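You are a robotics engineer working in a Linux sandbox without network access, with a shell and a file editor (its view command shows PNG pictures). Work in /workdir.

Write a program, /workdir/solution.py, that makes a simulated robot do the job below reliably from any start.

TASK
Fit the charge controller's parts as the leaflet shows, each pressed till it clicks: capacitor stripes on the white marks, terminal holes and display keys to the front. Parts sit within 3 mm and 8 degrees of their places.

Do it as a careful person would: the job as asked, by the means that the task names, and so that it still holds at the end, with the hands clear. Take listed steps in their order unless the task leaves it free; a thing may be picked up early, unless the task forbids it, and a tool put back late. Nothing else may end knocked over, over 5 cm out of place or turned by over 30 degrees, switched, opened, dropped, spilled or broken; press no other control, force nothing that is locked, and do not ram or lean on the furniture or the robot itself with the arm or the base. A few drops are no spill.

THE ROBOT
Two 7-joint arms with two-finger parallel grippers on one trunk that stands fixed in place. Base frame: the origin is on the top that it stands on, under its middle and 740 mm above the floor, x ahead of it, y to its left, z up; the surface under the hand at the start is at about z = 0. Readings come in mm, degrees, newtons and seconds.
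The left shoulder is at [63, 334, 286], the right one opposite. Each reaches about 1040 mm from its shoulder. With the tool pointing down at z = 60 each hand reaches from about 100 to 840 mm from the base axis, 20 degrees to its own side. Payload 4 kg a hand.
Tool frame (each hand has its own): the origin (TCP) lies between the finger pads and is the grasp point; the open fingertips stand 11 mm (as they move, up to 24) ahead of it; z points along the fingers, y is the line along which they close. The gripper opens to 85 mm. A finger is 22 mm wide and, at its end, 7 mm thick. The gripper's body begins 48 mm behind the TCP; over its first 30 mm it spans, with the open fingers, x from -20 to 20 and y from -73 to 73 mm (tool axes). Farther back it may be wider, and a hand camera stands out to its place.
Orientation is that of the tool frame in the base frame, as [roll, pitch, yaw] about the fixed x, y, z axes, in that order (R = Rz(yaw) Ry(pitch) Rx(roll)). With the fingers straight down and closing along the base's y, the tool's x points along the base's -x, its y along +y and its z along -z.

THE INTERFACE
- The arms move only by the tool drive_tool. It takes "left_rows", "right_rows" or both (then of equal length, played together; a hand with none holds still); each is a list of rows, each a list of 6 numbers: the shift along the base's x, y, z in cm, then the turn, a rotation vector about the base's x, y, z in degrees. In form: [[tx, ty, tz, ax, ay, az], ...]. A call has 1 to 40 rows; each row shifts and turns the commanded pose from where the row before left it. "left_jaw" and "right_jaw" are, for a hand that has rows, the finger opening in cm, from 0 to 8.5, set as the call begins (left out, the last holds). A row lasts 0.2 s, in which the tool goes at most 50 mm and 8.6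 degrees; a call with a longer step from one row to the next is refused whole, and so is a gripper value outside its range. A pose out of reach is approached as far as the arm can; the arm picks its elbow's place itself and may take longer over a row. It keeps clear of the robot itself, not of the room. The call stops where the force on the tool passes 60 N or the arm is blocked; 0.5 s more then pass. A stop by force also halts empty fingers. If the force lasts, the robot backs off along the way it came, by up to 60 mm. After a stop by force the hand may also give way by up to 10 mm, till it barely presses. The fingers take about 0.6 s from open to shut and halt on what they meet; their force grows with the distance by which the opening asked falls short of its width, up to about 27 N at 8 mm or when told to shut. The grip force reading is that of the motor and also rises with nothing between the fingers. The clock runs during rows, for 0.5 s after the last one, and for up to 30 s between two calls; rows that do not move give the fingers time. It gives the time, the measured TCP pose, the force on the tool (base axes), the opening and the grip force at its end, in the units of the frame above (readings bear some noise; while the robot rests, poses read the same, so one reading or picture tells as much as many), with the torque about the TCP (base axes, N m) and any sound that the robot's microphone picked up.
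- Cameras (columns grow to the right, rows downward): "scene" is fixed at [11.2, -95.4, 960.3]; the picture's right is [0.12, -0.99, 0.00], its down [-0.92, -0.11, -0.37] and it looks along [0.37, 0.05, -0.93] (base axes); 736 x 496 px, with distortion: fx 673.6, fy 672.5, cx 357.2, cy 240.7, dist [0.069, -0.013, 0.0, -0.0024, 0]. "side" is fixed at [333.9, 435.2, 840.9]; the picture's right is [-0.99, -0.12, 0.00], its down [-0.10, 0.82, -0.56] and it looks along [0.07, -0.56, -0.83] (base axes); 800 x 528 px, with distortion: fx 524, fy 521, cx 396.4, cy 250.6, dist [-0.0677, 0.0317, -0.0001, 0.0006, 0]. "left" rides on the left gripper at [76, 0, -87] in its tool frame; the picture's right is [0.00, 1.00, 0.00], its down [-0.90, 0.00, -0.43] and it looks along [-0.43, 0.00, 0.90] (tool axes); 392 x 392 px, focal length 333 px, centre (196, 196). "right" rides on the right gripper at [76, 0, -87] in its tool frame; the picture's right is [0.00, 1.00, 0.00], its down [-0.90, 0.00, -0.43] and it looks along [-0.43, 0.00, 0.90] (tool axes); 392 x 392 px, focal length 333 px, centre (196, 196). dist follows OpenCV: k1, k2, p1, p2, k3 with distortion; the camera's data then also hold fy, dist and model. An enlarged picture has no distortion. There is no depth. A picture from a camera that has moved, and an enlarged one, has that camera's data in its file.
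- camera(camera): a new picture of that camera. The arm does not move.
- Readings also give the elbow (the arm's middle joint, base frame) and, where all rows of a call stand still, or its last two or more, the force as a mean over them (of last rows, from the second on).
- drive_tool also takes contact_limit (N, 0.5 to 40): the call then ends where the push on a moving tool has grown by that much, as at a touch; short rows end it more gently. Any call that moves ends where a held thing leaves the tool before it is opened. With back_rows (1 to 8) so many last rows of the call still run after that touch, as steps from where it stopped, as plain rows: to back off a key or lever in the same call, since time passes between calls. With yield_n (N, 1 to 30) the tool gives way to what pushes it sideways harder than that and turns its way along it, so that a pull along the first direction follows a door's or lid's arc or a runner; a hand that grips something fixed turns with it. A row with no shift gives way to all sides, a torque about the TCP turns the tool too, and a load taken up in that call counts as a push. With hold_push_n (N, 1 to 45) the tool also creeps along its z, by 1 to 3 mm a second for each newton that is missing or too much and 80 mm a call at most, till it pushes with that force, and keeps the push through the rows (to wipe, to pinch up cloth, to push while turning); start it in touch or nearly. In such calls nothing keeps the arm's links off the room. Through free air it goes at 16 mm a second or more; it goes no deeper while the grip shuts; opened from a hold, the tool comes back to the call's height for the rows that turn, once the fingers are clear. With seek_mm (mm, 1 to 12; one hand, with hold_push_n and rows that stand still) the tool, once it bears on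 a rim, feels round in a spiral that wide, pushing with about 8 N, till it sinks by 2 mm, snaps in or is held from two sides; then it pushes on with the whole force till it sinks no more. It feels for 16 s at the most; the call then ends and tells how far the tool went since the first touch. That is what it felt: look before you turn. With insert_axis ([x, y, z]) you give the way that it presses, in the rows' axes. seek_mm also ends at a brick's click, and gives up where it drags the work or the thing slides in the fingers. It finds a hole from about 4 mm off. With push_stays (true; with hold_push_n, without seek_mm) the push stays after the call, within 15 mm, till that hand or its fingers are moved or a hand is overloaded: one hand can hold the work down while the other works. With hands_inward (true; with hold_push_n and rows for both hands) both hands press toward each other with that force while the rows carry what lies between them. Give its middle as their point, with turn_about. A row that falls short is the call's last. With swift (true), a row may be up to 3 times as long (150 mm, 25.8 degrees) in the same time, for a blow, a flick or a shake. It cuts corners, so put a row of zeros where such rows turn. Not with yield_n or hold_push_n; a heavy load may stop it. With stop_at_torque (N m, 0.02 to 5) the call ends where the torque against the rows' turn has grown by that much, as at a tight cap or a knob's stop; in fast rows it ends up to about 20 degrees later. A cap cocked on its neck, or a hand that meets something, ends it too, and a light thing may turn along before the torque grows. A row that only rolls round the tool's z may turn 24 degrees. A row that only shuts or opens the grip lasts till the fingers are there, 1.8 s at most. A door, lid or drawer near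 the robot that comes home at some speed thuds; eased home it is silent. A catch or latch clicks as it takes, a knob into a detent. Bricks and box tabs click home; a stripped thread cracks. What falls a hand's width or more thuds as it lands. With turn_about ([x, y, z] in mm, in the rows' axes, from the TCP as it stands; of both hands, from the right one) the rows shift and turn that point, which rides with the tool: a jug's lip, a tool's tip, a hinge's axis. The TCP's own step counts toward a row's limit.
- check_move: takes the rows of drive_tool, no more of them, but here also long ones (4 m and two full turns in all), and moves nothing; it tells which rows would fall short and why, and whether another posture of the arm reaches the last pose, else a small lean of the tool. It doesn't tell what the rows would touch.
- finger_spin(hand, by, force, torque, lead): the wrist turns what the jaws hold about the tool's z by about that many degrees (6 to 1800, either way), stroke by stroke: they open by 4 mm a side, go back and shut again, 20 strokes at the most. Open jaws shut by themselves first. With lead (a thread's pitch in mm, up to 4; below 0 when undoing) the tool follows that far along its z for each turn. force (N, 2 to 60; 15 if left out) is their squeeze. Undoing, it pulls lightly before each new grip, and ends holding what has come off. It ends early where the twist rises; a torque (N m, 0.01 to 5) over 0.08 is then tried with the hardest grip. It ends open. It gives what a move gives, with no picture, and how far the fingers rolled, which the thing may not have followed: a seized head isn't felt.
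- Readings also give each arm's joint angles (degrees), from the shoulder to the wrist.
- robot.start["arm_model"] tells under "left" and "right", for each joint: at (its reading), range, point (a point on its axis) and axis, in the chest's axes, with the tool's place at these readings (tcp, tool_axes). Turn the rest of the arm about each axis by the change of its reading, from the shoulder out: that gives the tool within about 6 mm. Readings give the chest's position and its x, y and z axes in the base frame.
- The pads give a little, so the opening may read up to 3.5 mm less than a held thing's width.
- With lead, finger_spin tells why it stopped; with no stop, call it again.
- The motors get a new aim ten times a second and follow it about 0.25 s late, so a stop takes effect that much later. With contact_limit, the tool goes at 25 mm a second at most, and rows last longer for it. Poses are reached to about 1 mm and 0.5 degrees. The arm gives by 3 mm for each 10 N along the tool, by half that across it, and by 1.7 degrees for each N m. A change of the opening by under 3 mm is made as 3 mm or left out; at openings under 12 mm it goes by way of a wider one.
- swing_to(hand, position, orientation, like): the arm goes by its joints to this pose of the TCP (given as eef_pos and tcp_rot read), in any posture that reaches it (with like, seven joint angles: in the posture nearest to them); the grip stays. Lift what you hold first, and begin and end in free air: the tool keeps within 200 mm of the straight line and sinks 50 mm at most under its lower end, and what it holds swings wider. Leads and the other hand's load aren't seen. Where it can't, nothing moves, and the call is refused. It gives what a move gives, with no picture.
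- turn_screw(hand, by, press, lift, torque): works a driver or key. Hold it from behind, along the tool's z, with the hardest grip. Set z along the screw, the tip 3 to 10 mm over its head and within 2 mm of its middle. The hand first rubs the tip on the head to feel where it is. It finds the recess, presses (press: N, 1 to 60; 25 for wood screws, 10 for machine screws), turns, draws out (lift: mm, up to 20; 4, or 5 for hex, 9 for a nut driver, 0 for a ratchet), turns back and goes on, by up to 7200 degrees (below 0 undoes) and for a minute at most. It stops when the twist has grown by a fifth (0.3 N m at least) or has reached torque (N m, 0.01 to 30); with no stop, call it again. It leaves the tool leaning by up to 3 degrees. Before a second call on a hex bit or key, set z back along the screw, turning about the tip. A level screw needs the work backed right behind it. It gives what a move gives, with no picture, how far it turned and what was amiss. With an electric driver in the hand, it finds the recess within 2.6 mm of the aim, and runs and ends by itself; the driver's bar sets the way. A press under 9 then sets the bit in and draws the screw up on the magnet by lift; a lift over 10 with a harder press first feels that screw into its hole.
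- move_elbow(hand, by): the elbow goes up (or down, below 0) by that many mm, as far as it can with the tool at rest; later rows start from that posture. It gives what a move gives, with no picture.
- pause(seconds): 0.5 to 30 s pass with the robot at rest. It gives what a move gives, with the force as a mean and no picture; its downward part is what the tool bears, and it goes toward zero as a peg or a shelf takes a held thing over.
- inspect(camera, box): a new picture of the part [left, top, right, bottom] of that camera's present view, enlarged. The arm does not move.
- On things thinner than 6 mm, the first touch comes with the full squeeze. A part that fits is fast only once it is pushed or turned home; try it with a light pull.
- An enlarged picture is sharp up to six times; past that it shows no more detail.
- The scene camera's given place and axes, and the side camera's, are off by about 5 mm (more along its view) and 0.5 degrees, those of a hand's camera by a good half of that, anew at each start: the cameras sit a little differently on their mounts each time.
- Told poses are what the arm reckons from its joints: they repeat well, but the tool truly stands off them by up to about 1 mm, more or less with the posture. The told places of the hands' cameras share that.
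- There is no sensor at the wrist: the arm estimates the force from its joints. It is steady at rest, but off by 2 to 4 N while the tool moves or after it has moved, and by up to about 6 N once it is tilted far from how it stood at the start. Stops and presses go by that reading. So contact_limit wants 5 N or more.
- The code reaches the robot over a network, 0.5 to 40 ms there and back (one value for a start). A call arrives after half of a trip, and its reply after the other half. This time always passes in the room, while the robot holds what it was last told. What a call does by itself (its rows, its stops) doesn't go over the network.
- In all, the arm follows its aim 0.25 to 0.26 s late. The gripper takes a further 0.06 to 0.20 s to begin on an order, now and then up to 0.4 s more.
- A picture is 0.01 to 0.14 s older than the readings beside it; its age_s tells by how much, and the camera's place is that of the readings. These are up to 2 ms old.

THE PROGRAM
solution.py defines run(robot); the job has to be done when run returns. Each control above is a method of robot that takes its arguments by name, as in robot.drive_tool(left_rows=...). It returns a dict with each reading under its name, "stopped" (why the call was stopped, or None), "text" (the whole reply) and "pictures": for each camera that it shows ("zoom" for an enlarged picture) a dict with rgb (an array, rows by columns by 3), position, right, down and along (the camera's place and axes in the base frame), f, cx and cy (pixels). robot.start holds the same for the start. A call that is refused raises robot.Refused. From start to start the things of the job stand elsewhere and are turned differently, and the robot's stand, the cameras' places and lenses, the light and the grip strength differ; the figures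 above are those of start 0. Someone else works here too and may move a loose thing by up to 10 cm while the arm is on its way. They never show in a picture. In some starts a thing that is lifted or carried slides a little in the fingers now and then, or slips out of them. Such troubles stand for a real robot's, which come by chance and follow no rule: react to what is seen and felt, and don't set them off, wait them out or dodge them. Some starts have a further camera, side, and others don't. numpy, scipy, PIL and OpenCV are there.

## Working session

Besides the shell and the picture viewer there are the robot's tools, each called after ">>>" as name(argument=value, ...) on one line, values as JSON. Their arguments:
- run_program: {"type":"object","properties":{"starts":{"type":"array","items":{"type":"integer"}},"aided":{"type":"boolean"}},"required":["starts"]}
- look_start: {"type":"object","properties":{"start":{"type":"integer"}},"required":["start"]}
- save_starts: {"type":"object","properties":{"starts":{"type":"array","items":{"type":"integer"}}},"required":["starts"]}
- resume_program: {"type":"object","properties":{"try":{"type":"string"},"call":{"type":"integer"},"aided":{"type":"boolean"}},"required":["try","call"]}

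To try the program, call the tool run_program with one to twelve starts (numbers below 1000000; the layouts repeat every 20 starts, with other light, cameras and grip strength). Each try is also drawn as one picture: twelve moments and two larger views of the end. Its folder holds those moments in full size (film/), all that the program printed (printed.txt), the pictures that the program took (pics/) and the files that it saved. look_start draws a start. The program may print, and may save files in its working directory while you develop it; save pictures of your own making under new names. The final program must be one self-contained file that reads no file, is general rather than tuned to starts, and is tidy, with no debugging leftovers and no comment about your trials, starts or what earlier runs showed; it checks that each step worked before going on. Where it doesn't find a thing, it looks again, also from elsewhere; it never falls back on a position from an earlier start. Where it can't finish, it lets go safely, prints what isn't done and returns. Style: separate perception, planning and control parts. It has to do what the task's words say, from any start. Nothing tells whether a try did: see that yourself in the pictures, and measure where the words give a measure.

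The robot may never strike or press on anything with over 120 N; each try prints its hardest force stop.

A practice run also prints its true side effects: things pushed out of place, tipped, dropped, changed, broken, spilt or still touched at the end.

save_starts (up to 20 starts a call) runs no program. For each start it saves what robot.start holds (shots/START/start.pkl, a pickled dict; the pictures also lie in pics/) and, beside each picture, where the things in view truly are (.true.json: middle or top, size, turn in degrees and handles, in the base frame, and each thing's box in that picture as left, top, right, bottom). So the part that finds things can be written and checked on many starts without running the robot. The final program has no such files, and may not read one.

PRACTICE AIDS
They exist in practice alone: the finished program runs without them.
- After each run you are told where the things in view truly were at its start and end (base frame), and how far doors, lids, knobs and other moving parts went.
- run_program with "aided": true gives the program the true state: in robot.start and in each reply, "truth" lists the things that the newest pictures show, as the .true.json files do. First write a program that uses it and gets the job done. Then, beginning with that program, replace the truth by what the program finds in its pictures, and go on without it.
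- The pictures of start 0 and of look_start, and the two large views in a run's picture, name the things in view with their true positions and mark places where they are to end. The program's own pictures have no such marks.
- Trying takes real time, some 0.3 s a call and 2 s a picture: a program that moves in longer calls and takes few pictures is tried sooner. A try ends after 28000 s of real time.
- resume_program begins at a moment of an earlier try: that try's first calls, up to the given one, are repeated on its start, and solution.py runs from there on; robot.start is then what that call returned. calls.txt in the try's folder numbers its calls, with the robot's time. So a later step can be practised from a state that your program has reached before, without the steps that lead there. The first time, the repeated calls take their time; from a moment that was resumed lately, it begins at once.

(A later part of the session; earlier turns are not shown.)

```bash
cd /workdir && cat src/40_plan.py src/41_kin.py src/42_grasp.py
```

```text
# ==========================================================================
# Planning
# ==========================================================================

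def tool_pose(position, angle, pitch=0.0):
    """Fingers down, the tool's x (the camera's side) towards `angle`; at a pitch of 25 the camera looks straight down."""
    return shift(*position) @ turn(z=angle) @ turn(x=180) @ turn(y=pitch)


def looking_at(point, distance, angle, pitch=0.0):
    """The tool's pose at which its camera has `point` in the middle of the picture."""
    camera = tool_pose((0, 0, 0), angle, pitch) @ CAMERA_MOUNT
    return tool_pose(np.asarray(point) - carry(camera, (0, 0, distance)), angle, pitch)


def path(start, end, step):
    """Poses along the straight way from one to the other."""
    way = offset(start, end)
    count = int(np.ceil(max(length(way[:3]) / step, length(way[3:]) / 8.0, 1)))
    return [start @ nudge(way * part / count) for part in range(1, count + 1)]


def raised(pose, height):
    """The pose, lifted to that height if it is lower."""
    return shift(z=max(height - pose[2, 3], 0.0)) @ pose


REST = {"left": tool_pose((300, 320, 220), 270), "right": tool_pose((300, -350, 220), 270)}
RAISED = {"left": tool_pose((412, 329, 660), 360, 40), "right": tool_pose((412, -329, 660), 360, 40)}
CALIBRATION_LOOKS = ((260, 270, 25), (210, 270, -5), (240, 360, 10), (210, 450, 0), (260, 450, 25))
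REVIEW_LOOK = (240, 270, 0)
TRAVEL_HEIGHT = 125.0
PITCHES = range(-30, 71, 5)

# Where on the bench each fixture is sought, at which headings, and the steps from there to further viewpoints.
REGIONS = {"board": ((330, -50, BOARD_HEIGHT), np.arange(-150, -29, 7.5)),
           "left tray": ((330, 190, TRAY_HEIGHT), np.arange(-180, 1, 7.5)),
           "right tray": ((330, -290, TRAY_HEIGHT), np.arange(-180, 1, 7.5))}
SEARCH_STEPS = ((0, 0, 0), (100, 0, 0), (-100, 0, 0), (0, 90, 0), (0, -90, 0))

# The rounds of the search for a lost part: how well a fit must be borne out, and how many sightings are followed up
# near its last known place and in each picture of the rest of the bench.
HUNTS = ((0.55, 3, 2), (0.42, 12, 5))

# Where a part that meets a rim is tried next, across and along the line on which the fingers close, and how firmly.
FEELERS = ((0, 0, 10), (0, 0, 15), (0.8, 0, 10), (-0.8, 0, 10), (0, 0.6, 10), (0, -0.6, 10),
           (0, 0, 23), (1.6, 0, 10), (-1.6, 0, 10), (2.4, 0, 10), (-2.4, 0, 10))


def hunting_order(last, near, far):
    """Where to look for a lost part, at which headings of the hand, and how many sightings to follow up there."""
    places = sorted((np.array([x, y, 0.0]) for x in (190, 340, 500) for y in (210, -50, -310)),
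                    key=lambda place: length(place - last))
    for middles, count in (([last], near), (places, far)):
        for middle, angles in product(middles, ((270, 315), (405, 450))):
            yield middle, angles, count


def side_of(place):
    return "left" if place[1] > -60 else "right"


def overview(point, arm, angles=(270, 315, 360, 405, 450)):
    """A pose from which an arm's camera looks down on the point and a good way round it."""
    poses = [looking_at(point, 340, angle, pitch) for pitch in (20, 5) for angle in angles]
    return min(poses, key=lambda pose: arm.posture(pose)[0] + 0.3 * lean(pose))


def squeezed(kind, held):
    """A part's pose in the tool's frame once the pads have centred it and laid it flat."""
    middle, line = kind.middle(held), held[1, :3]
    if kind.round and abs(line[2]) < 0.72:
        face = unit(line * (1, 1, 0))
    else:
        face = np.sign(line) * (np.abs(line) == np.abs(line).max())
    swing = np.cross(held[:3, :3] @ unit(face), (0, 1, 0))
    return shift(*middle * (1, 0, 1)) @ turn(*unit(swing) * np.degrees(np.arcsin(length(swing)))) @ shift(*-middle) @ held

def bends(matrix):
    """The two sets of turns about z, y and z that make up a rotation."""
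    bend = np.degrees(np.arccos(np.clip(matrix[2, 2], -1, 1)))
    first = np.degrees(np.arctan2(matrix[1, 2], matrix[0, 2]))
    last = heading(inverse(turn(z=first) @ turn(y=bend)) @ matrix)
    return np.array([first, bend, last]), wrapped(np.array([first + 180, -bend, last + 180]))


class Kinematics:
    """An arm's joints: where they put the tool, and which posture suits a pose of the tool."""

    MARGINS = np.array([30, 15, 30, 2.5, 30, 10, 20])
    SIDEWAYS = 100.0

    def __init__(self, model, chest):
        self.angles, self.ranges = np.array(model["at"]), np.array(model["range"])
        self.points, self.axes = np.array(model["point"]) + chest, np.array(model["axis"])
        self.tool = shift(*np.array(model["tcp"]) + chest)
        self.tool[:3, :3] = np.array(model["tool_axes"]).T
        links = self.links(np.zeros(7))
        joints = [carry(links[i], self.points[i]) for i in (1, 3, 5)] + [self.pose(np.zeros(7))[:3, 3]]
        self.shoulder, (self.upper, self.fore, self.hand) = joints[0], length(np.diff(joints, axis=0))
        self.senses = np.array([np.sign((link[:3, :3] @ axis).sum()) for link, axis in zip(links, self.axes)])

    def links(self, angles):
        links = [np.eye(4)]
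        for point, axis, change in zip(self.points, self.axes, angles - self.angles):
            links.append(links[-1] @ shift(*point) @ turn(*axis * change) @ shift(*-point))
        return links

    def pose(self, angles):
        return self.links(angles)[7] @ self.tool

    def outboard(self, points):
        """How far the points stand out beside the room that the robot takes itself."""
        return max(np.abs(np.asarray(points)[..., 1]).max() - abs(self.shoulder[1]) - self.SIDEWAYS, 0.0)

    def is_cramped(self, elbow, wrist, camera):
        """Whether the arm would come too near the trunk, or reach too far across it."""
        ahead, out = (np.array([elbow, wrist, camera])[:, :2] * (1, np.sign(self.shoulder[1]))).T
        return out[0] < 15 or out[1] < -240 or (ahead[1] < 140 and out[1] < 200) or (ahead[2] < 130 and out[2] < 200)

    def solve(self, tool, swivel):
        """The strain and the joint angles for a tool pose, the elbow turned by `swivel` from its highest place."""
        wrist = carry(tool, (0, 0, -self.hand))
        reach, way = length(wrist - self.shoulder), unit(wrist - self.shoulder)
        along = (reach ** 2 + self.upper ** 2 - self.fore ** 2) / (2 * reach)
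        if reach > self.upper + self.fore - 8 or along >= self.upper:
            return np.inf, None
        hinge = turn(*way * swivel)[:3, :3] @ unit(np.cross(UP, way))
        upper = (way * along + np.cross(way, hinge) * np.sqrt(self.upper ** 2 - along ** 2)) / self.upper
        elbow = self.shoulder + upper * self.upper
        camera = carry(tool, CAMERA_MOUNT[:3, 3] * 0.5)
        if self.is_cramped(elbow, wrist, camera):
            return np.inf, None
        frame = np.eye(4)
        frame[:3, :3] = np.c_[np.cross(hinge, upper), hinge, upper]
        fold = np.degrees(np.arccos(np.clip(upper @ unit(wrist - elbow), -1, 1)))
        first = min(bends(frame), key=lambda a: abs(a[0]) + abs(a[2]))
        last = min(bends(inverse(frame @ turn(y=fold)) @ tool @ turn(z=180)), key=lambda a: abs(a[0]))
        angles = np.r_[first, fold, last] * self.senses
        if (np.abs(angles - self.ranges.mean(axis=1)) > np.ptp(self.ranges, axis=1) / 2 - self.MARGINS).any():
            return np.inf, None
        strain = (swivel / 25) ** 2 + ((angles[[2, 4, 6]] / (90, 90, 120)) ** 2).sum()
        return strain + (self.outboard([elbow, wrist, camera]) / 10) ** 2, angles

    def posture(self, *tools):
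        """The least strain with which the arm takes all these poses, and its joint angles for the first."""
        best = np.inf, None
        for swivel in sorted(span(45, 15), key=abs):
            if (swivel / 25) ** 2 < best[0] and self.solve(tools[-1], swivel)[0] < best[0]:
                strains, angles = zip(*(self.solve(tool, swivel) for tool in tools))
                if max(strains) < best[0]:
                    best = max(strains), angles[0]
        return best

    def stages(self, start, end):
        """In how many stages the joints must go from one posture to the other to keep the tool near the straight line."""
        places = np.array([self.pose(start + (end - start) * share)[:3, 3] for share in np.linspace(0, 1, 9)])
        gone = (places - places[0])[:, :2]
        along = np.clip(gone @ gone[-1] / max(gone[-1] @ gone[-1], 1.0), 0, 1)
        aside = length(gone - np.outer(along, gone[-1])).max()
        dip = min(places[0, 2], places[-1, 2]) - places[:, 2].min()
        return int(np.sqrt(max(aside / 35, dip / 15))) + 1

    def waypoints(self, start, end, share):
        """Poses with their joint angles, that share of the way: on the straight line, and where the joints lead."""
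        angles = start + (end - start) * share
        swung = raised(self.pose(angles), TRAVEL_HEIGHT + 15)
        place = (self.pose(start) * (1 - share) + self.pose(end) * share)[:3, 3]
        straight = raised(shift(*place - swung[:3, 3]) @ swung, TRAVEL_HEIGHT + 15)
        _, posture = self.posture(straight)
        if posture is not None and np.abs(posture - angles).max() < 60:
            yield straight, posture
        yield swung, angles



class Relief:
    """How high the things on the bench stand, with a margin round each. One part may be left out."""

    def __init__(self, bench, but=None):
        cells = np.zeros(MAP_SIZE[::-1], np.float32)
        hulls = [carry(pose, hull) for shape, pose in bench.things(but) for hull in shape.hulls]
        for hull in sorted(hulls, key=lambda points: points[:, 2].max()):
            outline = cv2.convexHull(np.round((hull[:, :2] - MAP_CORNER) * 16).astype(np.int32))
            cv2.fillConvexPoly(cells, outline, max(float(hull[:, 2].max()), 0.0), shift=4)
        strange = cv2.resize(bench.ground.heights(bench.things()), tuple(MAP_SIZE), interpolation=cv2.INTER_NEAREST)
        self.cells = np.maximum(cv2.dilate(cells, disc(1)), strange)

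    def heights(self, points):
        x, y = np.clip(np.round(points[..., :2] - MAP_CORNER).astype(int), 0, MAP_SIZE - 1).T
        return self.cells[y, x].T

    def clearance(self, points):
        return float((points[:, 2] - self.heights(points)).min())

    def admits(self, tool, width, opening):
        """Whether the hand touches nothing at that pose, while its fingers go between these two openings."""
        return self.clearance(carry(tool, hand_points(round(width), round(opening)))) > 0.3

    def clearings(self, middle):
        """Places on open table round a point; those that are near and have most room about them are first."""
        room = cv2.distanceTransform((self.cells <= 0).astype(np.uint8), cv2.DIST_L2, 5)
        places = lattice((-215, 150), (-300, 330), (0, 0), 36)[::2] + middle * (1, 1, 0)
        x, y = np.clip(np.round(places[:, :2] - MAP_CORNER).astype(int), 0, MAP_SIZE - 1).T
        order = np.argsort(0.05 * length(places - middle) - np.minimum(room[y, x], 75))
        return places[order[room[y, x][order] > 33]]


@lru_cache(maxsize=None)
def hand_points(width, opening):
    """Points that fill the hand, in the tool's frame, while its fingers go between these two openings."""
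    tip, inner, outer = fingertip(width), width / 2, opening / 2
    finger = np.concatenate([lattice((-11, 11), (inner, outer + 7), (tip - 37, tip), 3),
                             lattice((-8, 8), (outer + 7, outer + 14), (tip - 37, tip - 9), 4),
                             lattice((-20, 20), (inner, outer + 36), (-60, tip - 40), 8)])
    return np.concatenate([finger, finger * (1, -1, 1), lattice((-40, 40), (-48, 48), (-140, -78), 16),
                           lattice((-20, 20), (-48, 48), (-78, -48), 12), lattice((40, 105), (-24, 24), (-125, -75), 10),
                           lattice((-46, 46), (-46, 46), (-350, -140), 23)])


def viewpoints(point, relief, arm, count):
    """Poses from which an arm's camera sees a point: from above first, then aslant from different sides."""
    options = []
    for angle, pitch in product(range(0, 360, 45), (25, 10, -10, 55)):
        tool = looking_at(point, 180, angle, pitch)
        sight = (tool @ CAMERA_MOUNT)[:3, 2]
        tool = shift(*sight * min((TRAVEL_HEIGHT - tool[2, 3]) / sight[2], 0.0)) @ tool
        strain, angles = arm.posture(tool)
        if strain < 30 and relief.admits(tool, 85, 85):
            options.append((tool, sight, strain, angles))
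    chosen = []

    def merit(option):
        _, sight, strain, angles = option
        if not chosen:
            return -2 * length(sight + UP) - 0.03 * strain
        apart = min(length(sight - other[1]) for other in chosen)
        return apart - 0.01 * strain - 0.0005 * np.abs(angles - chosen[-1][3]).max()

    while options and len(chosen) < count:
        chosen.append(options.pop(int(np.argmax([merit(option) for option in options]))))
    return [option[0] for option in chosen]


@dataclass
class Grasp:
    """A way to hold a part.

    tool: its pose in the part's frame as the fingers close. held: the part's
    pose in the tool's frame once they have. width: of the part between the
    pads. extent: of all of it along that line. true: the squeeze hardly turns
    it. firm: it also bears a press.
    """
    tool: np.ndarray
    held: np.ndarray
    width: float
    extent: float
    true: bool
    firm: bool
    cost: float


def closing_lines(kind, pose):
    """The directions in a part's frame, level enough as it lies, along which fingers can grip it; with their costs."""
    if not kind.round:
        lines = [(np.eye(3)[0], 0.0)] if kind is DISPLAY else [(np.eye(3)[0], 6.0), (np.eye(3)[1], 0.0)]
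    elif abs(pose[2, 2]) > 0.98:
        lines = [(turn(z=angle)[:3, 1], abs(angle) / 45) for angle in range(-75, 91, 15)]
    else:
        lines = [(unit(np.cross(pose[2, :3], UP)), 0.0)]
    return [(line, cost) for line, cost in lines + [(UP, 30.0)] if abs(pose[2, :3] @ line) < 0.72]


def flanks(kind, held):
    """What the pads meet of a part at that pose in the tool's frame.

    Gives the places (x, z) on a 1 mm grid, and for each pad how far the part
    stands out there and whether it is flat to the pad.
    """
    corners = carry(held, kind.shape.corners)
    x, z = np.meshgrid(*(np.arange(corners[:, axis].min() + 0.4, corners[:, axis].max(), 1.0) for axis in (0, 2)))
    places, scene, sides = np.c_[x.ravel(), z.ravel()], Scene([(kind.shape, held)]), []
    for side in (1, -1):
        eyes = np.insert(places, 1, 100 * side, axis=1)
        distance, _, normals = scene.cast(eyes, np.tile((0.0, -side, 0.0), (len(eyes), 1)))
        sides.append((100 - distance, normals[:, 1] * side > 0.96))
    hit = np.isfinite(sides[0][0])
    return places[hit], np.array([out[hit] for out, _ in sides]), np.array([flat[hit] for _, flat in sides])


def grasps(kind, pose):
    """The ways to take a part as it lies, the best first. What stands round it is not considered."""
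    middle, upright = kind.middle(pose), lean(pose) < 4
    lowest = pose[2, 3] + kind.tips if upright else carry(pose, kind.shape.corners)[:, 2].min() + 1.2
    alongs, heights = np.reshape(np.meshgrid(span(18, 1.5), lowest - middle[2] + np.array([0, 2, 4, 7, 10, 14])), (2, -1))
    found = []
    for (line, price), sense in product(closing_lines(kind, pose), (1, -1)):
        way = pose[:3, :3] @ line * sense
        frame = tool_pose(middle, np.degrees(np.arctan2(way[0], -way[1])))
        lying = inverse(frame) @ pose
        level = squeezed(kind, lying)
        places, outs, flats = flanks(kind, level)
        extent = 2 * np.abs(carry(lying, kind.shape.corners)[:, 1]).max()
        for pitch in PITCHES:
            axes = turn(y=pitch)[:3, :3][::2, ::2]
            ends = np.c_[alongs, -heights - 11 * abs(axes[0, 1])]
            across, ahead = np.moveaxis((places - ends[:, None]) @ axes, -1, 0)
            under = (np.abs(across) < 11.5) & (ahead < 0.5)
            outermost = np.where(under[:, None], outs, -99.0).max(axis=2)
            touch = flats & (outs > outermost[..., None] - 0.6) & ((np.abs(across) < 10.5) & (ahead < -0.5))[:, None]
            areas = touch.sum(axis=2)
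            for index in np.flatnonzero((areas.min(axis=1) >= 8) & (np.abs(np.diff(outermost)[:, 0]) < 1.5)):
                area, width = areas[index].min(), outermost[index].sum()
                centres = touch[index] @ places / areas[index, :, None]
                if length(centres[0] - centres[1]) < 3:
                    tool = shift(ends[index, 0], 0, ends[index, 1]) @ turn(y=pitch) @ shift(z=-fingertip(width))
                    margin = np.abs(across[index] @ touch[index, 0] / areas[index, 0])
                    cost = (price + (pitch / 12) ** 2 + 150 / area + heights[index] - heights[0] +
                            (centres[0, 0] / 2) ** 2 + (margin / 4) ** 2 + (alongs[index] / 10) ** 2 + (way[2] * 10) ** 2)
                    true = abs(way[2]) < 0.15
                    found.append(Grasp(inverse(lying) @ tool, inverse(tool) @ level, width, extent,
                                       true, true and area >= 20, cost))
    return sorted(found, key=lambda grasp: grasp.cost)


def grounded(kind, pose):
    """The pose in which a part, turned like that, stands on the table at the origin."""
    level = shift(*-kind.middle(pose)) @ pose
    return shift(z=-carry(level, kind.shape.corners)[:, 2].min()) @ level


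def toppled(kind, pose):
    """How a part comes to rest when it is let go like that."""
    for step in np.geomspace(3, 0.1, 150):
        corners = (kind.shape.corners - kind.shape.centre) @ pose[:3, :3].T
        pose = turn(*unit(np.cross(corners[corners[:, 2].argmin()], UP)) * step) @ pose
    return grounded(kind, pose)


def attitudes(kind, pose):
    """The ways to let a part go, as it lies or tipped, each with how it comes to rest. The gentlest are first."""
    lines = [unit(pose[:3, :3] @ line * (1, 1, 0)) for line, _ in closing_lines(kind, pose)[::3 if kind.round else 1]]
    tipped = [turn(*line * angle) @ pose for line in lines for angle in (90, -90, 75, -75, 60, -60)]
    pairs = [(grounded(kind, each), toppled(kind, each)) for each in (toppled(kind, pose), pose, *tipped)]
    return sorted(pairs, key=lambda pair: round(carry(pair[0] - pair[1], kind.shape.centre)[2]))


@dataclass
class Plan:
    """An arm, its grasp, how far it opens for it, and the pose to which it brings the part."""
    side: str
    grasp: Grasp
    opening: float
    goal: np.ndarray
    cost: float


def is_foreign(arm, place):
    """Whether a place lies well on the other arm's side."""
    return (place[1] + 60) * np.sign(arm.shoulder[1]) < -110


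def before(tool):
    """The pose from which the hand looks at what it is going to take."""
    return raised(tool @ shift(z=-75), TRAVEL_HEIGHT)


def is_steep(tool):
    """Whether the fingers point down enough, and close nearly level, for work on the bench."""
    pitch = np.degrees(np.arctan2(tool[2, 0], -tool[2, 2]))
    return abs(tool[2, 1]) < 0.2 and PITCHES[0] - 3 < pitch < PITCHES[-1] + 3


def spares_table(tool, width):
    """Whether the hand can work at that pose over bare table."""
    return is_steep(tool) and carry(tool, hand_points(round(width), round(width + 5)))[:, 2].min() > 0.3


def assorted(ways, serves):
    """Of the grasps that serve, the first for each direction of the hand."""
    chosen = {}
    for way in ways:
        direction = tuple(np.round(way.tool[:3, :3], 1).flat)
        if direction not in chosen and serves(way):
            chosen[direction] = way
    return list(chosen.values())


class Planner:
    """Finds the moves for one part, among the other things as they stand."""

    EASY, HARD = 12.0, 60.0

    def __init__(self, bench, part, arms):
        self.bench, self.part, self.kind, self.arms = bench, part, part.kind, arms
        self.relief, self.strains, self.limit = Relief(bench, part), {}, self.HARD

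    def strain(self, side, tool):
        """How hard it is for an arm to come to that pose from above; remembered for poses that are alike."""
        key = side, *np.round(tool[:3, :3], 1).flat, *np.round(tool[:3, 3] / 25)
        if key not in self.strains:
            arm = self.arms[side]
            strain = arm.posture(before(tool), raised(tool, TRAVEL_HEIGHT), tool)[0]
            self.strains[key] = strain + 25 * is_foreign(arm, tool[:3, 3])
        return self.strains[key] if self.strains[key] < self.limit else np.inf

    def takers(self, pose, grasp):
        """The arms that can take the part at a pose with that grasp."""
        tool = pose @ grasp.tool
        room = self.relief.admits(tool, grasp.width, grasp.extent + 5)
        return {side for side in self.arms if room and self.strain(side, tool) < np.inf}

    def deliveries(self, grasp, goals):
        """The arms and goals to which a grasp can bring the part, with their costs."""
        for goal in goals:
            tool = goal @ inverse(grasp.held)
            if is_steep(tool) and self.relief.admits(tool, grasp.width, grasp.width + 5):
                for side in self.arms:
                    cost = self.strain(side, tool) + ((180 - lean(tool)) / 20) ** 2
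                    if cost < self.limit:
                        yield side, goal, cost

    def move(self, pose, ways, goals):
        """The easiest plan that takes the part at a pose in one of these ways to one of the goals, or None."""
        best = None
        for grasp in ways:
            if best and grasp.cost > best.cost - 2:
                break
            tool = pose @ grasp.tool
            gap = next((gap for gap in (12, 5) if self.relief.admits(tool, grasp.width, grasp.extent + gap)), None)
            for side, goal, cost in self.deliveries(grasp, goals if gap else ()):
                cost += grasp.cost + 12 / gap + self.strain(side, tool)
                if cost < (best.cost if best else np.inf):
                    best = Plan(side, grasp, grasp.extent + gap, goal, cost)
        return best

    @cached_property
    def spots(self):
        """For each place on open table, the poses there in all headings."""
        return [[shift(*place) @ turn(z=angle) for angle in range(0, 360, 15)]
                for place in self.relief.clearings(self.bench.board.pose[:3, 3])]

    def lay_down(self, ways, release, suits):
        """A plan that lets the part go in that attitude, at the best place that has a suitable spot; or None."""
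        pose = self.part.pose
        ways = assorted(ways, lambda way: spares_table(release @ inverse(way.held), way.width) and self.takers(pose, way))
        plans = (self.move(pose, ways, [spot @ release for spot in spots if suits(spot)]) for spots in self.spots if ways)
        return next(filter(None, plans), None)

    def leads_on(self, rest, homes):
        """A test of spots: whether the part, resting there even a little askew, can be taken to one of `homes`."""
        onward = assorted(grasps(self.kind, rest), lambda way: way.true and any(self.deliveries(way, homes)))
        onward = [(way, {side for side, _, _ in self.deliveries(way, homes)}) for way in onward]
        return lambda spot: any(all(sides & self.takers(spot @ turn(z=error) @ rest, way) for error in (-6, 6))
                                for way, sides in onward)

    def prepare(self, ways, homes):
        """A plan that lays the part down so that the next move can take it to one of `homes`, or None."""
        plans = (self.lay_down(ways, release, self.leads_on(rest, homes))
                 for release, rest in attitudes(self.kind, self.part.pose) if lean(rest) < 105)
        return next(filter(None, plans), None)

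    def turn_over(self, ways):
        """A plan that lays the part down elsewhere, as nearly upright as it will lie, or None."""
        pose = self.part.pose
        plans = (self.lay_down(ways, release, lambda spot: length((spot - pose)[:3, 3]) > 50)
                 for release, _ in sorted(attitudes(self.kind, pose), key=lambda pair: lean(pair[1]) // 40))
        return next(filter(None, plans), None)

    def next_move(self):
        """The next move on the part's way to its seat, or None; and the site in which it ends, or None.

        A part that lies badly goes by way of a slot, or is first laid down
        elsewhere. Two easy moves are better than a hard one.
        """
        part = self.part
        seats, slots = part.seat.turns(self.kind.period), self.bench.vacancies(self.kind)
        ways = [way for way in grasps(self.kind, part.pose)
                if all(length(offset(way.held, miss) / (2, 2, 2, 12, 12, 12)) > 1 for miss in part.misses)]
        routes = (([way for way in ways if way.firm], seats),
                  ([way for way in ways if way.true and not part.site], slots),
                  ([way for way in ways if way.true], seats))
        for self.limit in (self.HARD,) if part.site else (self.EASY, self.HARD):
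            for choice, sites in routes:
                plan = self.move(part.pose, choice, [site.pose for site in sites])
                if plan:
                    return plan, min(sites, key=lambda site: length(offset(site.pose, plan.goal)))
            plan = self.prepare(ways, [site.pose for site in seats + slots])
            if plan:
                return plan, None
        return self.turn_over(ways), None

    def riddance(self, side, tool, held, width):
        """A pose in which an arm can lay down the part that it holds so: on open table, or else where it is."""
        grasp, pose = Grasp(inverse(held), held, width, width, False, False, 0.0), tool @ held
        for (release, _), spots in product(attitudes(self.kind, pose), self.spots[:12]):
            options = [option for option in self.deliveries(grasp, spots @ release) if option[0] == side]
            _, goal, cost = min(options, key=lambda option: option[2], default=(side, None, np.inf))
            if cost < 2 * self.EASY:
                return goal
        return shift(z=-self.relief.clearance(carry(pose, self.kind.shape.corners))) @ pose

    def press(self):
        """The side and the tool's pose for pressing on the part's top with shut fingers, or None."""
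        top = carry(self.part.pose, (0, 0, self.kind.size[2] + fingertip(0)))
        tools = [tool_pose(top, heading(self.part.pose) + angle) for angle in range(0, 360, 45)]
        options = [(side, tool) for side in self.arms for tool in tools
                   if self.relief.admits(shift(z=-2) @ tool, 0, 0) and self.strain(side, tool) < np.inf]
        return min(options, key=lambda option: self.strain(*option), default=None)
```

```bash
cd /workdir && cat src/50_arm.py src/60_job.py
```

```text
# ==========================================================================
# Control
# ==========================================================================

class Setback(Exception):
    """A step didn't work."""


class Lost(Exception):
    """A part can't be fitted."""


class Arm:
    """One arm with its gripper and its camera.

    The tool's told position is steadily a little off the one that its
    camera's place implies. All poses here are those of the camera.
    """

    def __init__(self, robot, side):
        self.robot, self.side, self.reply = robot, side, robot.start
        self.lens = robot.start["pictures"][side]
        self.kinematics = Kinematics(robot.start["arm_model"][side], np.array(robot.start["chest position"]))
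        self.correction, self.clicked = np.eye(4), False
        self.load, self.held, self.width = None, np.eye(4), 0.0
        self.pose = self.aim = View(self.lens).tool
        self.bias = self.pose[:3, 3] - self.reading("eef_pos")

    def reading(self, name):
        return np.array(self.reply[f"{self.side}_{name}"], float)

    @property
    def opening(self):
        return float(self.reading("opening"))

    def fingers(self):
        return gripper_shape(self.opening), self.pose

    def height_over(self, site):
        """How far the load stands over a site."""
        return (self.pose @ self.held)[2, 3] - site.pose[2, 3]

    def take(self, reply):
        """Notes what a move reports. Tells whether it ran to its end."""
        self.reply = reply
        self.pose = shift(*self.reading("eef_pos") + self.bias)
        self.pose[:3, :3] = Rotation.from_euler("xyz", self.reading("tcp_rot"), degrees=True).as_matrix()
        self.clicked |= any(sound in str(reply.get("heard")) for sound in ("snap", "click"))
        if self.load and self.opening < 0.4 * self.width:
            self.load.lose(self.pose[:3, 3] * (1, 1, 0))
            self.load, self.aim = None, self.pose
            raise Setback("it slipped out of the fingers")
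        return not reply["stopped"]

    def drive(self, rows, jaw=None, **options):
        options[f"{self.side}_rows"] = [[float(value) for value in row] for row in rows]
        if jaw is not None:
            options[f"{self.side}_jaw"] = float(np.clip(jaw, 0, 85)) / 10
        return self.take(self.robot.drive_tool(**options))

    def move(self, *targets, jaw=None, step=40.0, rest=2, **options):
        """Goes straight through the targets. Tells whether it got to the last one."""
        poses = [self.aim]
        for target in targets:
            poses += path(poses[-1], target, step)
        rows = [np.r_[(b[:3, 3] - a[:3, 3]) / 10, rotation_vector(b @ inverse(a))] for a, b in zip(poses, poses[1:])]
        rows += [np.zeros(6)] * rest
        ended = all(self.drive(rows[first:first + 40], jaw, **options) for first in range(0, len(rows), 40))
        return self.arrive(targets[-1], ended)

    def arrive(self, target, ended):
        miss = offset(self.pose, target)
        there = ended and length(miss[:3]) < 3.0 and length(miss[3:]) < 1.5
        self.aim = target if there else self.pose
        return there

    def swing(self, target, angles):
        """Goes by the joints to a pose, in the posture nearest to these angles. Tells whether the arm would."""
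        turns = Rotation.from_matrix(target[:3, :3]).as_euler("xyz", degrees=True)
        try:
            reply = self.robot.swing_to(hand=self.side, position=(target[:3, 3] - self.bias).tolist(),
                                        orientation=turns.tolist(), like=angles.tolist())
        except self.robot.Refused:
            note("REFUSED", self.reading("joint angles"), angles)
            return False
        self.arrive(target, self.take(reply))
        if reply["stopped"]:
            raise Setback("the arm was stopped on its way")
        return True

    def travel(self, target, *later):
        """Goes up, and across to over the target, in a posture that also suits the poses that come later."""
        above = raised(target, TRAVEL_HEIGHT)
        _, goal = self.kinematics.posture(above, *later)
        if goal is None:
            raise Setback("out of reach")
        if self.aim[2, 3] < TRAVEL_HEIGHT - 3:
            self.move(raised(self.aim, TRAVEL_HEIGHT), rest=1)
            if self.pose[2, 3] < TRAVEL_HEIGHT - 15:
                raise Setback("the arm was stopped on its way up")
        for _ in range(10):
            now = self.reading("joint angles")
            stages = self.kinematics.stages(now, goal)
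            if stages == 1 and self.swing(above, goal):
                return
            if not any(self.swing(*point) for point in self.kinematics.waypoints(now, goal, 1 / max(stages, 2))):
                self.move(shift(*unit(above[:3, 3] + 100 * UP - self.aim[:3, 3]) * 60) @ self.aim)
        raise Setback("no way there")

    def push(self, force):
        """Presses straight down with that force."""
        self.drive([np.zeros(6)] * 4, hold_push_n=force, insert_axis=[0, 0, -1])
        self.aim = self.pose

    def set_jaw(self, opening):
        self.drive([np.zeros(6)] * 3, opening)

    def release(self):
        """Lets go of the load and draws back."""
        self.load = None
        self.set_jaw(self.opening + 5)
        self.move(shift(z=25) @ self.aim, step=10, rest=0)

    def peer(self, tool, *zoom):
        """Takes a picture from a pose, with empty fingers well apart."""
        self.travel(tool)
        if not self.load and self.opening < 80:
            self.set_jaw(85)
        return self.look(*zoom)

    def look(self, point=None, radius=None):
        """A picture of the hand's camera; with a point, enlarged to the ball of that radius round it."""
        if point is None:
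            reply = self.robot.camera(camera=self.side)
        else:
            size, focal = self.lens["rgb"].shape[0], self.lens["f"]
            local = carry(inverse(self.pose @ CAMERA_MOUNT @ self.correction), point)
            half = int(np.clip(radius * focal / local[2], size / 12 + 1, size / 2))
            middle = np.clip(local[:2] / local[2] * focal + (self.lens["cx"], self.lens["cy"]), half, size - half)
            left, top = (int(value) - half for value in middle)
            reply = self.robot.inspect(camera=self.side, box=[left, top, left + 2 * half, top + 2 * half])
        picture, = reply["pictures"].values()
        view = View(picture, self.correction)
        self.bias += 0.25 * (view.tool[:3, 3] - self.reading("eef_pos") - self.bias)
        self.pose = view.tool
        return view


class Job:
    """The steps of the work, each checked before the next."""

    STEPS = 30

    def __init__(self, robot):
        self.robot, self.bench = robot, Bench()
        self.arms = {side: Arm(robot, side) for side in REST}
        self.reach = {side: arm.kinematics for side, arm in self.arms.items()}

    def use(self, side, place=(0, 0, 0)):
        """The arm of that side, once the other is out of its way to that place."""
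        arm = self.arms[side]
        other, = (each for each in self.arms.values() if each is not arm)
        aside = (RAISED if is_foreign(arm.kinematics, place) else REST)[other.side]
        if length(offset(other.pose, aside)[:3]) > 10:
            other.travel(aside)
        return arm

    def around(self, arm, *but):
        """What an arm's camera may have in view, leaving out some things."""
        load = [(arm.load.kind.shape, arm.pose @ arm.held)] if arm.load and arm.load not in but else []
        return self.bench.things(*but) + [arm.fingers()] + load

    # Looking

    def survey(self):
        """Finds the board and the trays, and how the hands' cameras sit."""
        bench, board = self.bench, self.bench.board
        view = View(self.robot.start["pictures"]["scene"])
        bench.ground.note(view)
        for fixture in (board, *bench.trays):
            middle, headings = REGIONS[fixture.name]
            _, fixture.pose = locate(view, bench.contents(fixture), middle, 200, headings)
        self.sight(self.use(board.side), board, REGIONS[board.name][1])
        for tray in bench.trays:
            arm, views = self.use(tray.side), []
            for look in CALIBRATION_LOOKS:
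                views.append(arm.peer(looking_at(board.pose[:3, 3], *look), board.pose[:3, 3], 125))
                bench.ground.note(views[-1])
            arm.correction, board.pose, support = calibrate(views, board.pose)
            note("cal", arm.side, offset(np.eye(4), arm.correction), board.pose[:3, 3], heading(board.pose), support)
            self.sight(arm, tray, REGIONS[tray.name][1])

    def sight(self, arm, fixture, headings=None):
        """Looks for a fixture where it was last seen, and failing that from other places."""
        region = REGIONS[fixture.name][0]
        headings = heading(fixture.pose) + span(37.5, 7.5) if headings is None else headings
        middles = [np.r_[fixture.pose[:2, 3], region[2]], *(np.add(region, step) for step in SEARCH_STEPS)]
        for middle in middles:
            for _ in range(2):
                view = arm.peer(overview(middle, arm.kinematics))
                self.bench.ground.note(view)
                fit = find_fixture(view, self.bench.contents(fixture), middle, 130, headings)
                note("fixture", fixture.name, offset(fixture.pose, fit.pose), fit.support)
                centred = length((fit.pose[:3, 3] - middle)[:2]) < 35
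                if centred and fit.support > 0.33:
                    fixture.pose = fit.pose
                    return
                if centred or fit.support < 0.25:
                    break
                middle = np.r_[fit.pose[:2, 3], region[2]]
        raise Setback(f"the {fixture.name} is not to be seen")

    def sight_close(self, arm, fixture):
        """Refines a fixture's pose from just over it. Tells whether it is still there."""
        fit = find_again(arm.look(), fixture, self.around(arm, fixture))
        note("close", fixture.name, offset(fixture.pose, fit.pose), fit.support)
        if fit.support > 0.45:
            fixture.pose = fit.pose
        return fit.support > 0.45

    def sight_load(self, arm):
        """Finds where the part now sits between the fingers."""
        kind = arm.load.kind
        note("CUR", arm.held)
        view = arm.look(kind.middle(arm.pose @ arm.held), 30)
        fit = find_held(view, kind, arm.held, self.around(arm, arm.load))
        note("hand", offset(view.tool @ arm.held, fit.pose), fit.support)
        if fit.support < 0.3:
            raise Setback("it has turned in the fingers")
        arm.held = inverse(view.tool) @ fit.pose

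    def examine(self, part, album, point, support):
        """Looks at a point from several sides. Tells whether the part lies there, and if so notes its pose."""
        arm, bench = self.use(side_of(point)), self.bench
        views = [arm.peer(tool, point, 48) for tool in viewpoints(point, Relief(bench), arm.kinematics, 4)]
        fit = find_loose(views, album, point, bench.things(), bench.sites_for(part)) if len(views) > 1 else None
        if fit and fit.support > support:
            part.settle(fit.pose)
        return part.pose is not None

    def scan(self, album, last, near, far):
        """The places where a part may lie, from pictures round its last known place and then of all the bench."""
        tried = []
        for middle, angles, count in hunting_order(last, near, far):
            arm = self.use(side_of(middle))
            tool = overview(middle, arm.kinematics, angles)
            if arm.kinematics.posture(tool)[1] is None:
                continue
            view = arm.peer(tool)
            self.bench.ground.note(view)
            for point in sightings(view, album, self.bench, arm.fingers(), last)[:count]:
                note("sighting", point)
                if all(length((point - other)[:2]) > 10 for other in tried):
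                    tried.append(point)
                    yield point

    def hunt(self, part):
        """Seeks a part, beginning with the site at which it was lost. The board and the trays may have moved too."""
        bench, album = self.bench, Album(part.kind)
        sites = [site for site in bench.sites_for(part) if length((site.pose[:3, 3] - part.last)[:2]) < 10]
        for fixture in sorted((bench.board, *bench.trays), key=lambda each: each.side == side_of(part.last)):
            self.sight(self.use(fixture.side), fixture)
        for support, near, far in HUNTS:
            points = chain((part.kind.middle(site.pose) for site in sites[:1]), self.scan(album, part.last, near, far))
            if any(self.examine(part, album, point, support) for point in points):
                return
        raise Lost("it is nowhere to be seen")

    def review(self):
        """Looks at each fitted part again. One that isn't seen home in its seat is to be sought."""
        board = self.bench.board
        arm = self.use(board.side)
        arm.peer(looking_at(board.pose[:3, 3], *REVIEW_LOOK))
        if not self.sight_close(arm, board):
            self.sight(arm, board)
            arm.peer(looking_at(board.pose[:3, 3], *REVIEW_LOOK))
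        for part in self.bench.parts:
            middle = part.kind.middle(part.pose)
            fit = find_proud(arm.look(middle, 35), part.kind, part.pose, self.around(arm, part))
            note("review", part.kind.name, offset(part.pose, fit.pose), fit.support)
            if fit.support < 0.35 or length(offset(part.pose, fit.pose)[:3]) > 2.5:
                part.lose(middle)

    # Handling

    def pick(self, arm, part, plan):
        """Takes a part up, and notes how it sits between the fingers."""
        kind, grasp, expected = part.kind, plan.grasp, part.pose
        tool = expected @ grasp.tool
        arm.travel(before(tool), tool)
        arm.move(before(tool), jaw=plan.opening)
        part.lose(kind.middle(expected))
        views = [arm.look(kind.middle(expected), 35)]
        fit = find_near(views, kind, expected, self.around(arm), 6)
        note("above", offset(expected, fit.pose), fit.support)
        if fit.support < 0.4 or length(offset(expected, fit.pose)[:3]) > 5:
            raise Setback("it is not in its place")
        tool = fit.pose @ grasp.tool
        part.misses += (grasp.held,)
        if not (arm.move(shift(z=35) @ tool, contact_limit=15) and arm.move(tool, step=5, contact_limit=8)):
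            raise Setback("the fingers met something")
        views.append(arm.look(kind.middle(fit.pose), 28))
        near = find_near(views[1:], kind, fit.pose, self.around(arm), 1.6)
        pose = find_near(views, kind, fit.pose, self.around(arm), 0).pose
        note("at", offset(fit.pose, pose), near.support)
        if near.support < 0.33:
            raise Setback("it is not between the fingers")
        arm.set_jaw(0)
        if abs(arm.opening - grasp.width) > 3:
            arm.set_jaw(plan.opening)
            raise Setback("the fingers did not get hold of it")
        part.misses, part.clicked = part.misses[:-1], False
        arm.load, arm.held, arm.width = part, squeezed(kind, inverse(views[-1].tool) @ pose), grasp.width
        arm.move(shift(z=kind.lead + 4) @ arm.aim, step=4, rest=0)

    def enter(self, arm, site):
        """Feels the held part into a seat or a slot."""
        kind = arm.load.kind
        entered = min(kind.lead - 1.2, 4.5)
        arm.travel(*[site.pose @ inverse(arm.held)] * 2)
        arm.clicked = False
        for attempt, (across, along, force) in enumerate(FEELERS):
            arm.move(shift(z=kind.lead + 10) @ site.pose @ inverse(arm.held), step=5 if attempt else 40)
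            if not self.sight_close(arm, site.fixture):
                self.sight(arm, site.fixture)
                arm.travel(*[site.pose @ inverse(arm.held)] * 2)
                continue
            self.sight_load(arm)
            tool = site.pose @ inverse(arm.held)
            tool = shift(*np.cross(tool[:3, 1], UP) * across + tool[:3, 1] * along) @ tool
            arm.move(shift(z=kind.lead + 2.5) @ tool, step=5)
            arm.move(shift(z=-3) @ tool, step=2, rest=0, contact_limit=6)
            note("touch", offset(site.pose, arm.pose @ arm.held))
            for push in sorted({10, force, 15 if kind.stiff else 10}):
                if arm.height_over(site) > entered and not arm.clicked:
                    arm.push(push)
                    note("rim", arm.height_over(site))
            if arm.height_over(site) <= entered or arm.clicked:
                return
        raise Setback("it does not go in")

    def insert(self, arm, site):
        """Sets the held part in a site. In its seat it is pressed, as far as the grip bears it, till it clicks."""
        part = arm.load
        self.enter(arm, site)
        part.site = site
        for force in (15, 19, 23, 26) if part.seated else (8,):
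            if not arm.clicked and arm.height_over(site) > -1.5:
                arm.push(force)
                note("push", force, arm.height_over(site), arm.clicked)
        part.clicked = arm.clicked and part.seated
        arm.release()

    def lay(self, arm, goal):
        """Lays the held part down on the table. It may roll or tip, so it is to be sought there."""
        part, tool = arm.load, goal @ inverse(arm.held)
        arm.travel(tool, tool)
        if arm.move(shift(z=15) @ tool, contact_limit=15):
            arm.move(shift(z=-4) @ tool, step=2, rest=0, contact_limit=5)
        note("laid", (arm.pose @ arm.held)[2, 3] - goal[2, 3])
        part.lose(part.kind.middle(goal))
        arm.release()

    def press(self, part):
        """Presses on the top of a part that stands in its seat, till it clicks."""
        kind, seat = part.kind, part.site
        plan = Planner(self.bench, part, self.reach).press()
        if plan is None:
            raise Setback("there is no room to press on it")
        arm, tool = self.use(plan[0]), plan[1]
        arm.travel(before(tool), tool)
        arm.move(before(tool), jaw=0)
        fit = find_proud(arm.look(kind.middle(seat.pose), 35), kind, seat.pose, self.around(arm, part))
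        note("seated", offset(seat.pose, fit.pose), fit.support)
        if fit.support < 0.4:
            part.lose(kind.middle(seat.pose))
            raise Setback("it does not stand in its seat")
        arm.clicked = False
        arm.move(shift(z=kind.lead + 4) @ tool)
        arm.move(shift(z=-3) @ tool, step=2, rest=0, contact_limit=6)
        for force in (15, 22, 29, 36):
            if not arm.clicked:
                arm.push(force)
                note("push", force, arm.pose[2, 3] - tool[2, 3], arm.clicked)
        part.clicked = arm.clicked
        arm.move(shift(z=25) @ arm.aim, step=10)

    def empty_hands(self):
        for arm in self.arms.values():
            if arm.load:
                planner = Planner(self.bench, arm.load, self.reach)
                self.lay(arm, planner.riddance(arm.side, arm.pose, arm.held, arm.width))

    # The order of the work

    def advance(self, part):
        """Takes the next step towards fitting a part."""
        self.empty_hands()
        if part.pose is None:
            return self.hunt(part)
        if part.seated:
            return self.press(part)
        plan, site = Planner(self.bench, part, self.reach).next_move()
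        if plan is None:
            raise Lost("there is no way to take it up")
        arm = self.use(plan.side, part.pose[:3, 3])
        note("plan", site and site.fixture.name, arm.side, 180 - lean(part.pose @ plan.grasp.tool), 180 - lean(plan.goal @ inverse(plan.grasp.held)), plan.grasp.width, plan.opening, plan.goal[:3, 3])
        self.pick(arm, part, plan)
        if site:
            self.insert(arm, site)
        else:
            self.lay(arm, plan.goal)

    def fit(self, part):
        note("=====", part.kind.name)
        for _ in range(self.STEPS):
            try:
                self.advance(part)
            except Setback as setback:
                note("TROUBLE", setback)
                print(f"{part.kind.name}: {setback}")
            if part.fitted:
                return
        raise Lost("it could not be fitted")

    def work(self):
        self.survey()
        for _ in range(3):
            for part in self.bench.parts:
                if not part.fitted:
                    self.fit(part)
            self.review()
            if all(part.fitted for part in self.bench.parts):
                return

    def withdraw(self):
        """Lets go of anything held and takes both hands clear."""
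        with suppress(Setback):
            self.empty_hands()
        for arm in self.arms.values():
            with suppress(Setback):
                arm.travel(REST[arm.side])


def run(robot):
    job = Job(robot)
    try:
        job.work()
    except (Setback, Lost) as trouble:
        print(f"Stopped: {trouble}.")
    job.withdraw()
    left = [part.kind.name for part in job.bench.parts if not part.fitted]
    print(f"Not fitted: {', '.join(left)}." if left else "All parts are fitted.")
```

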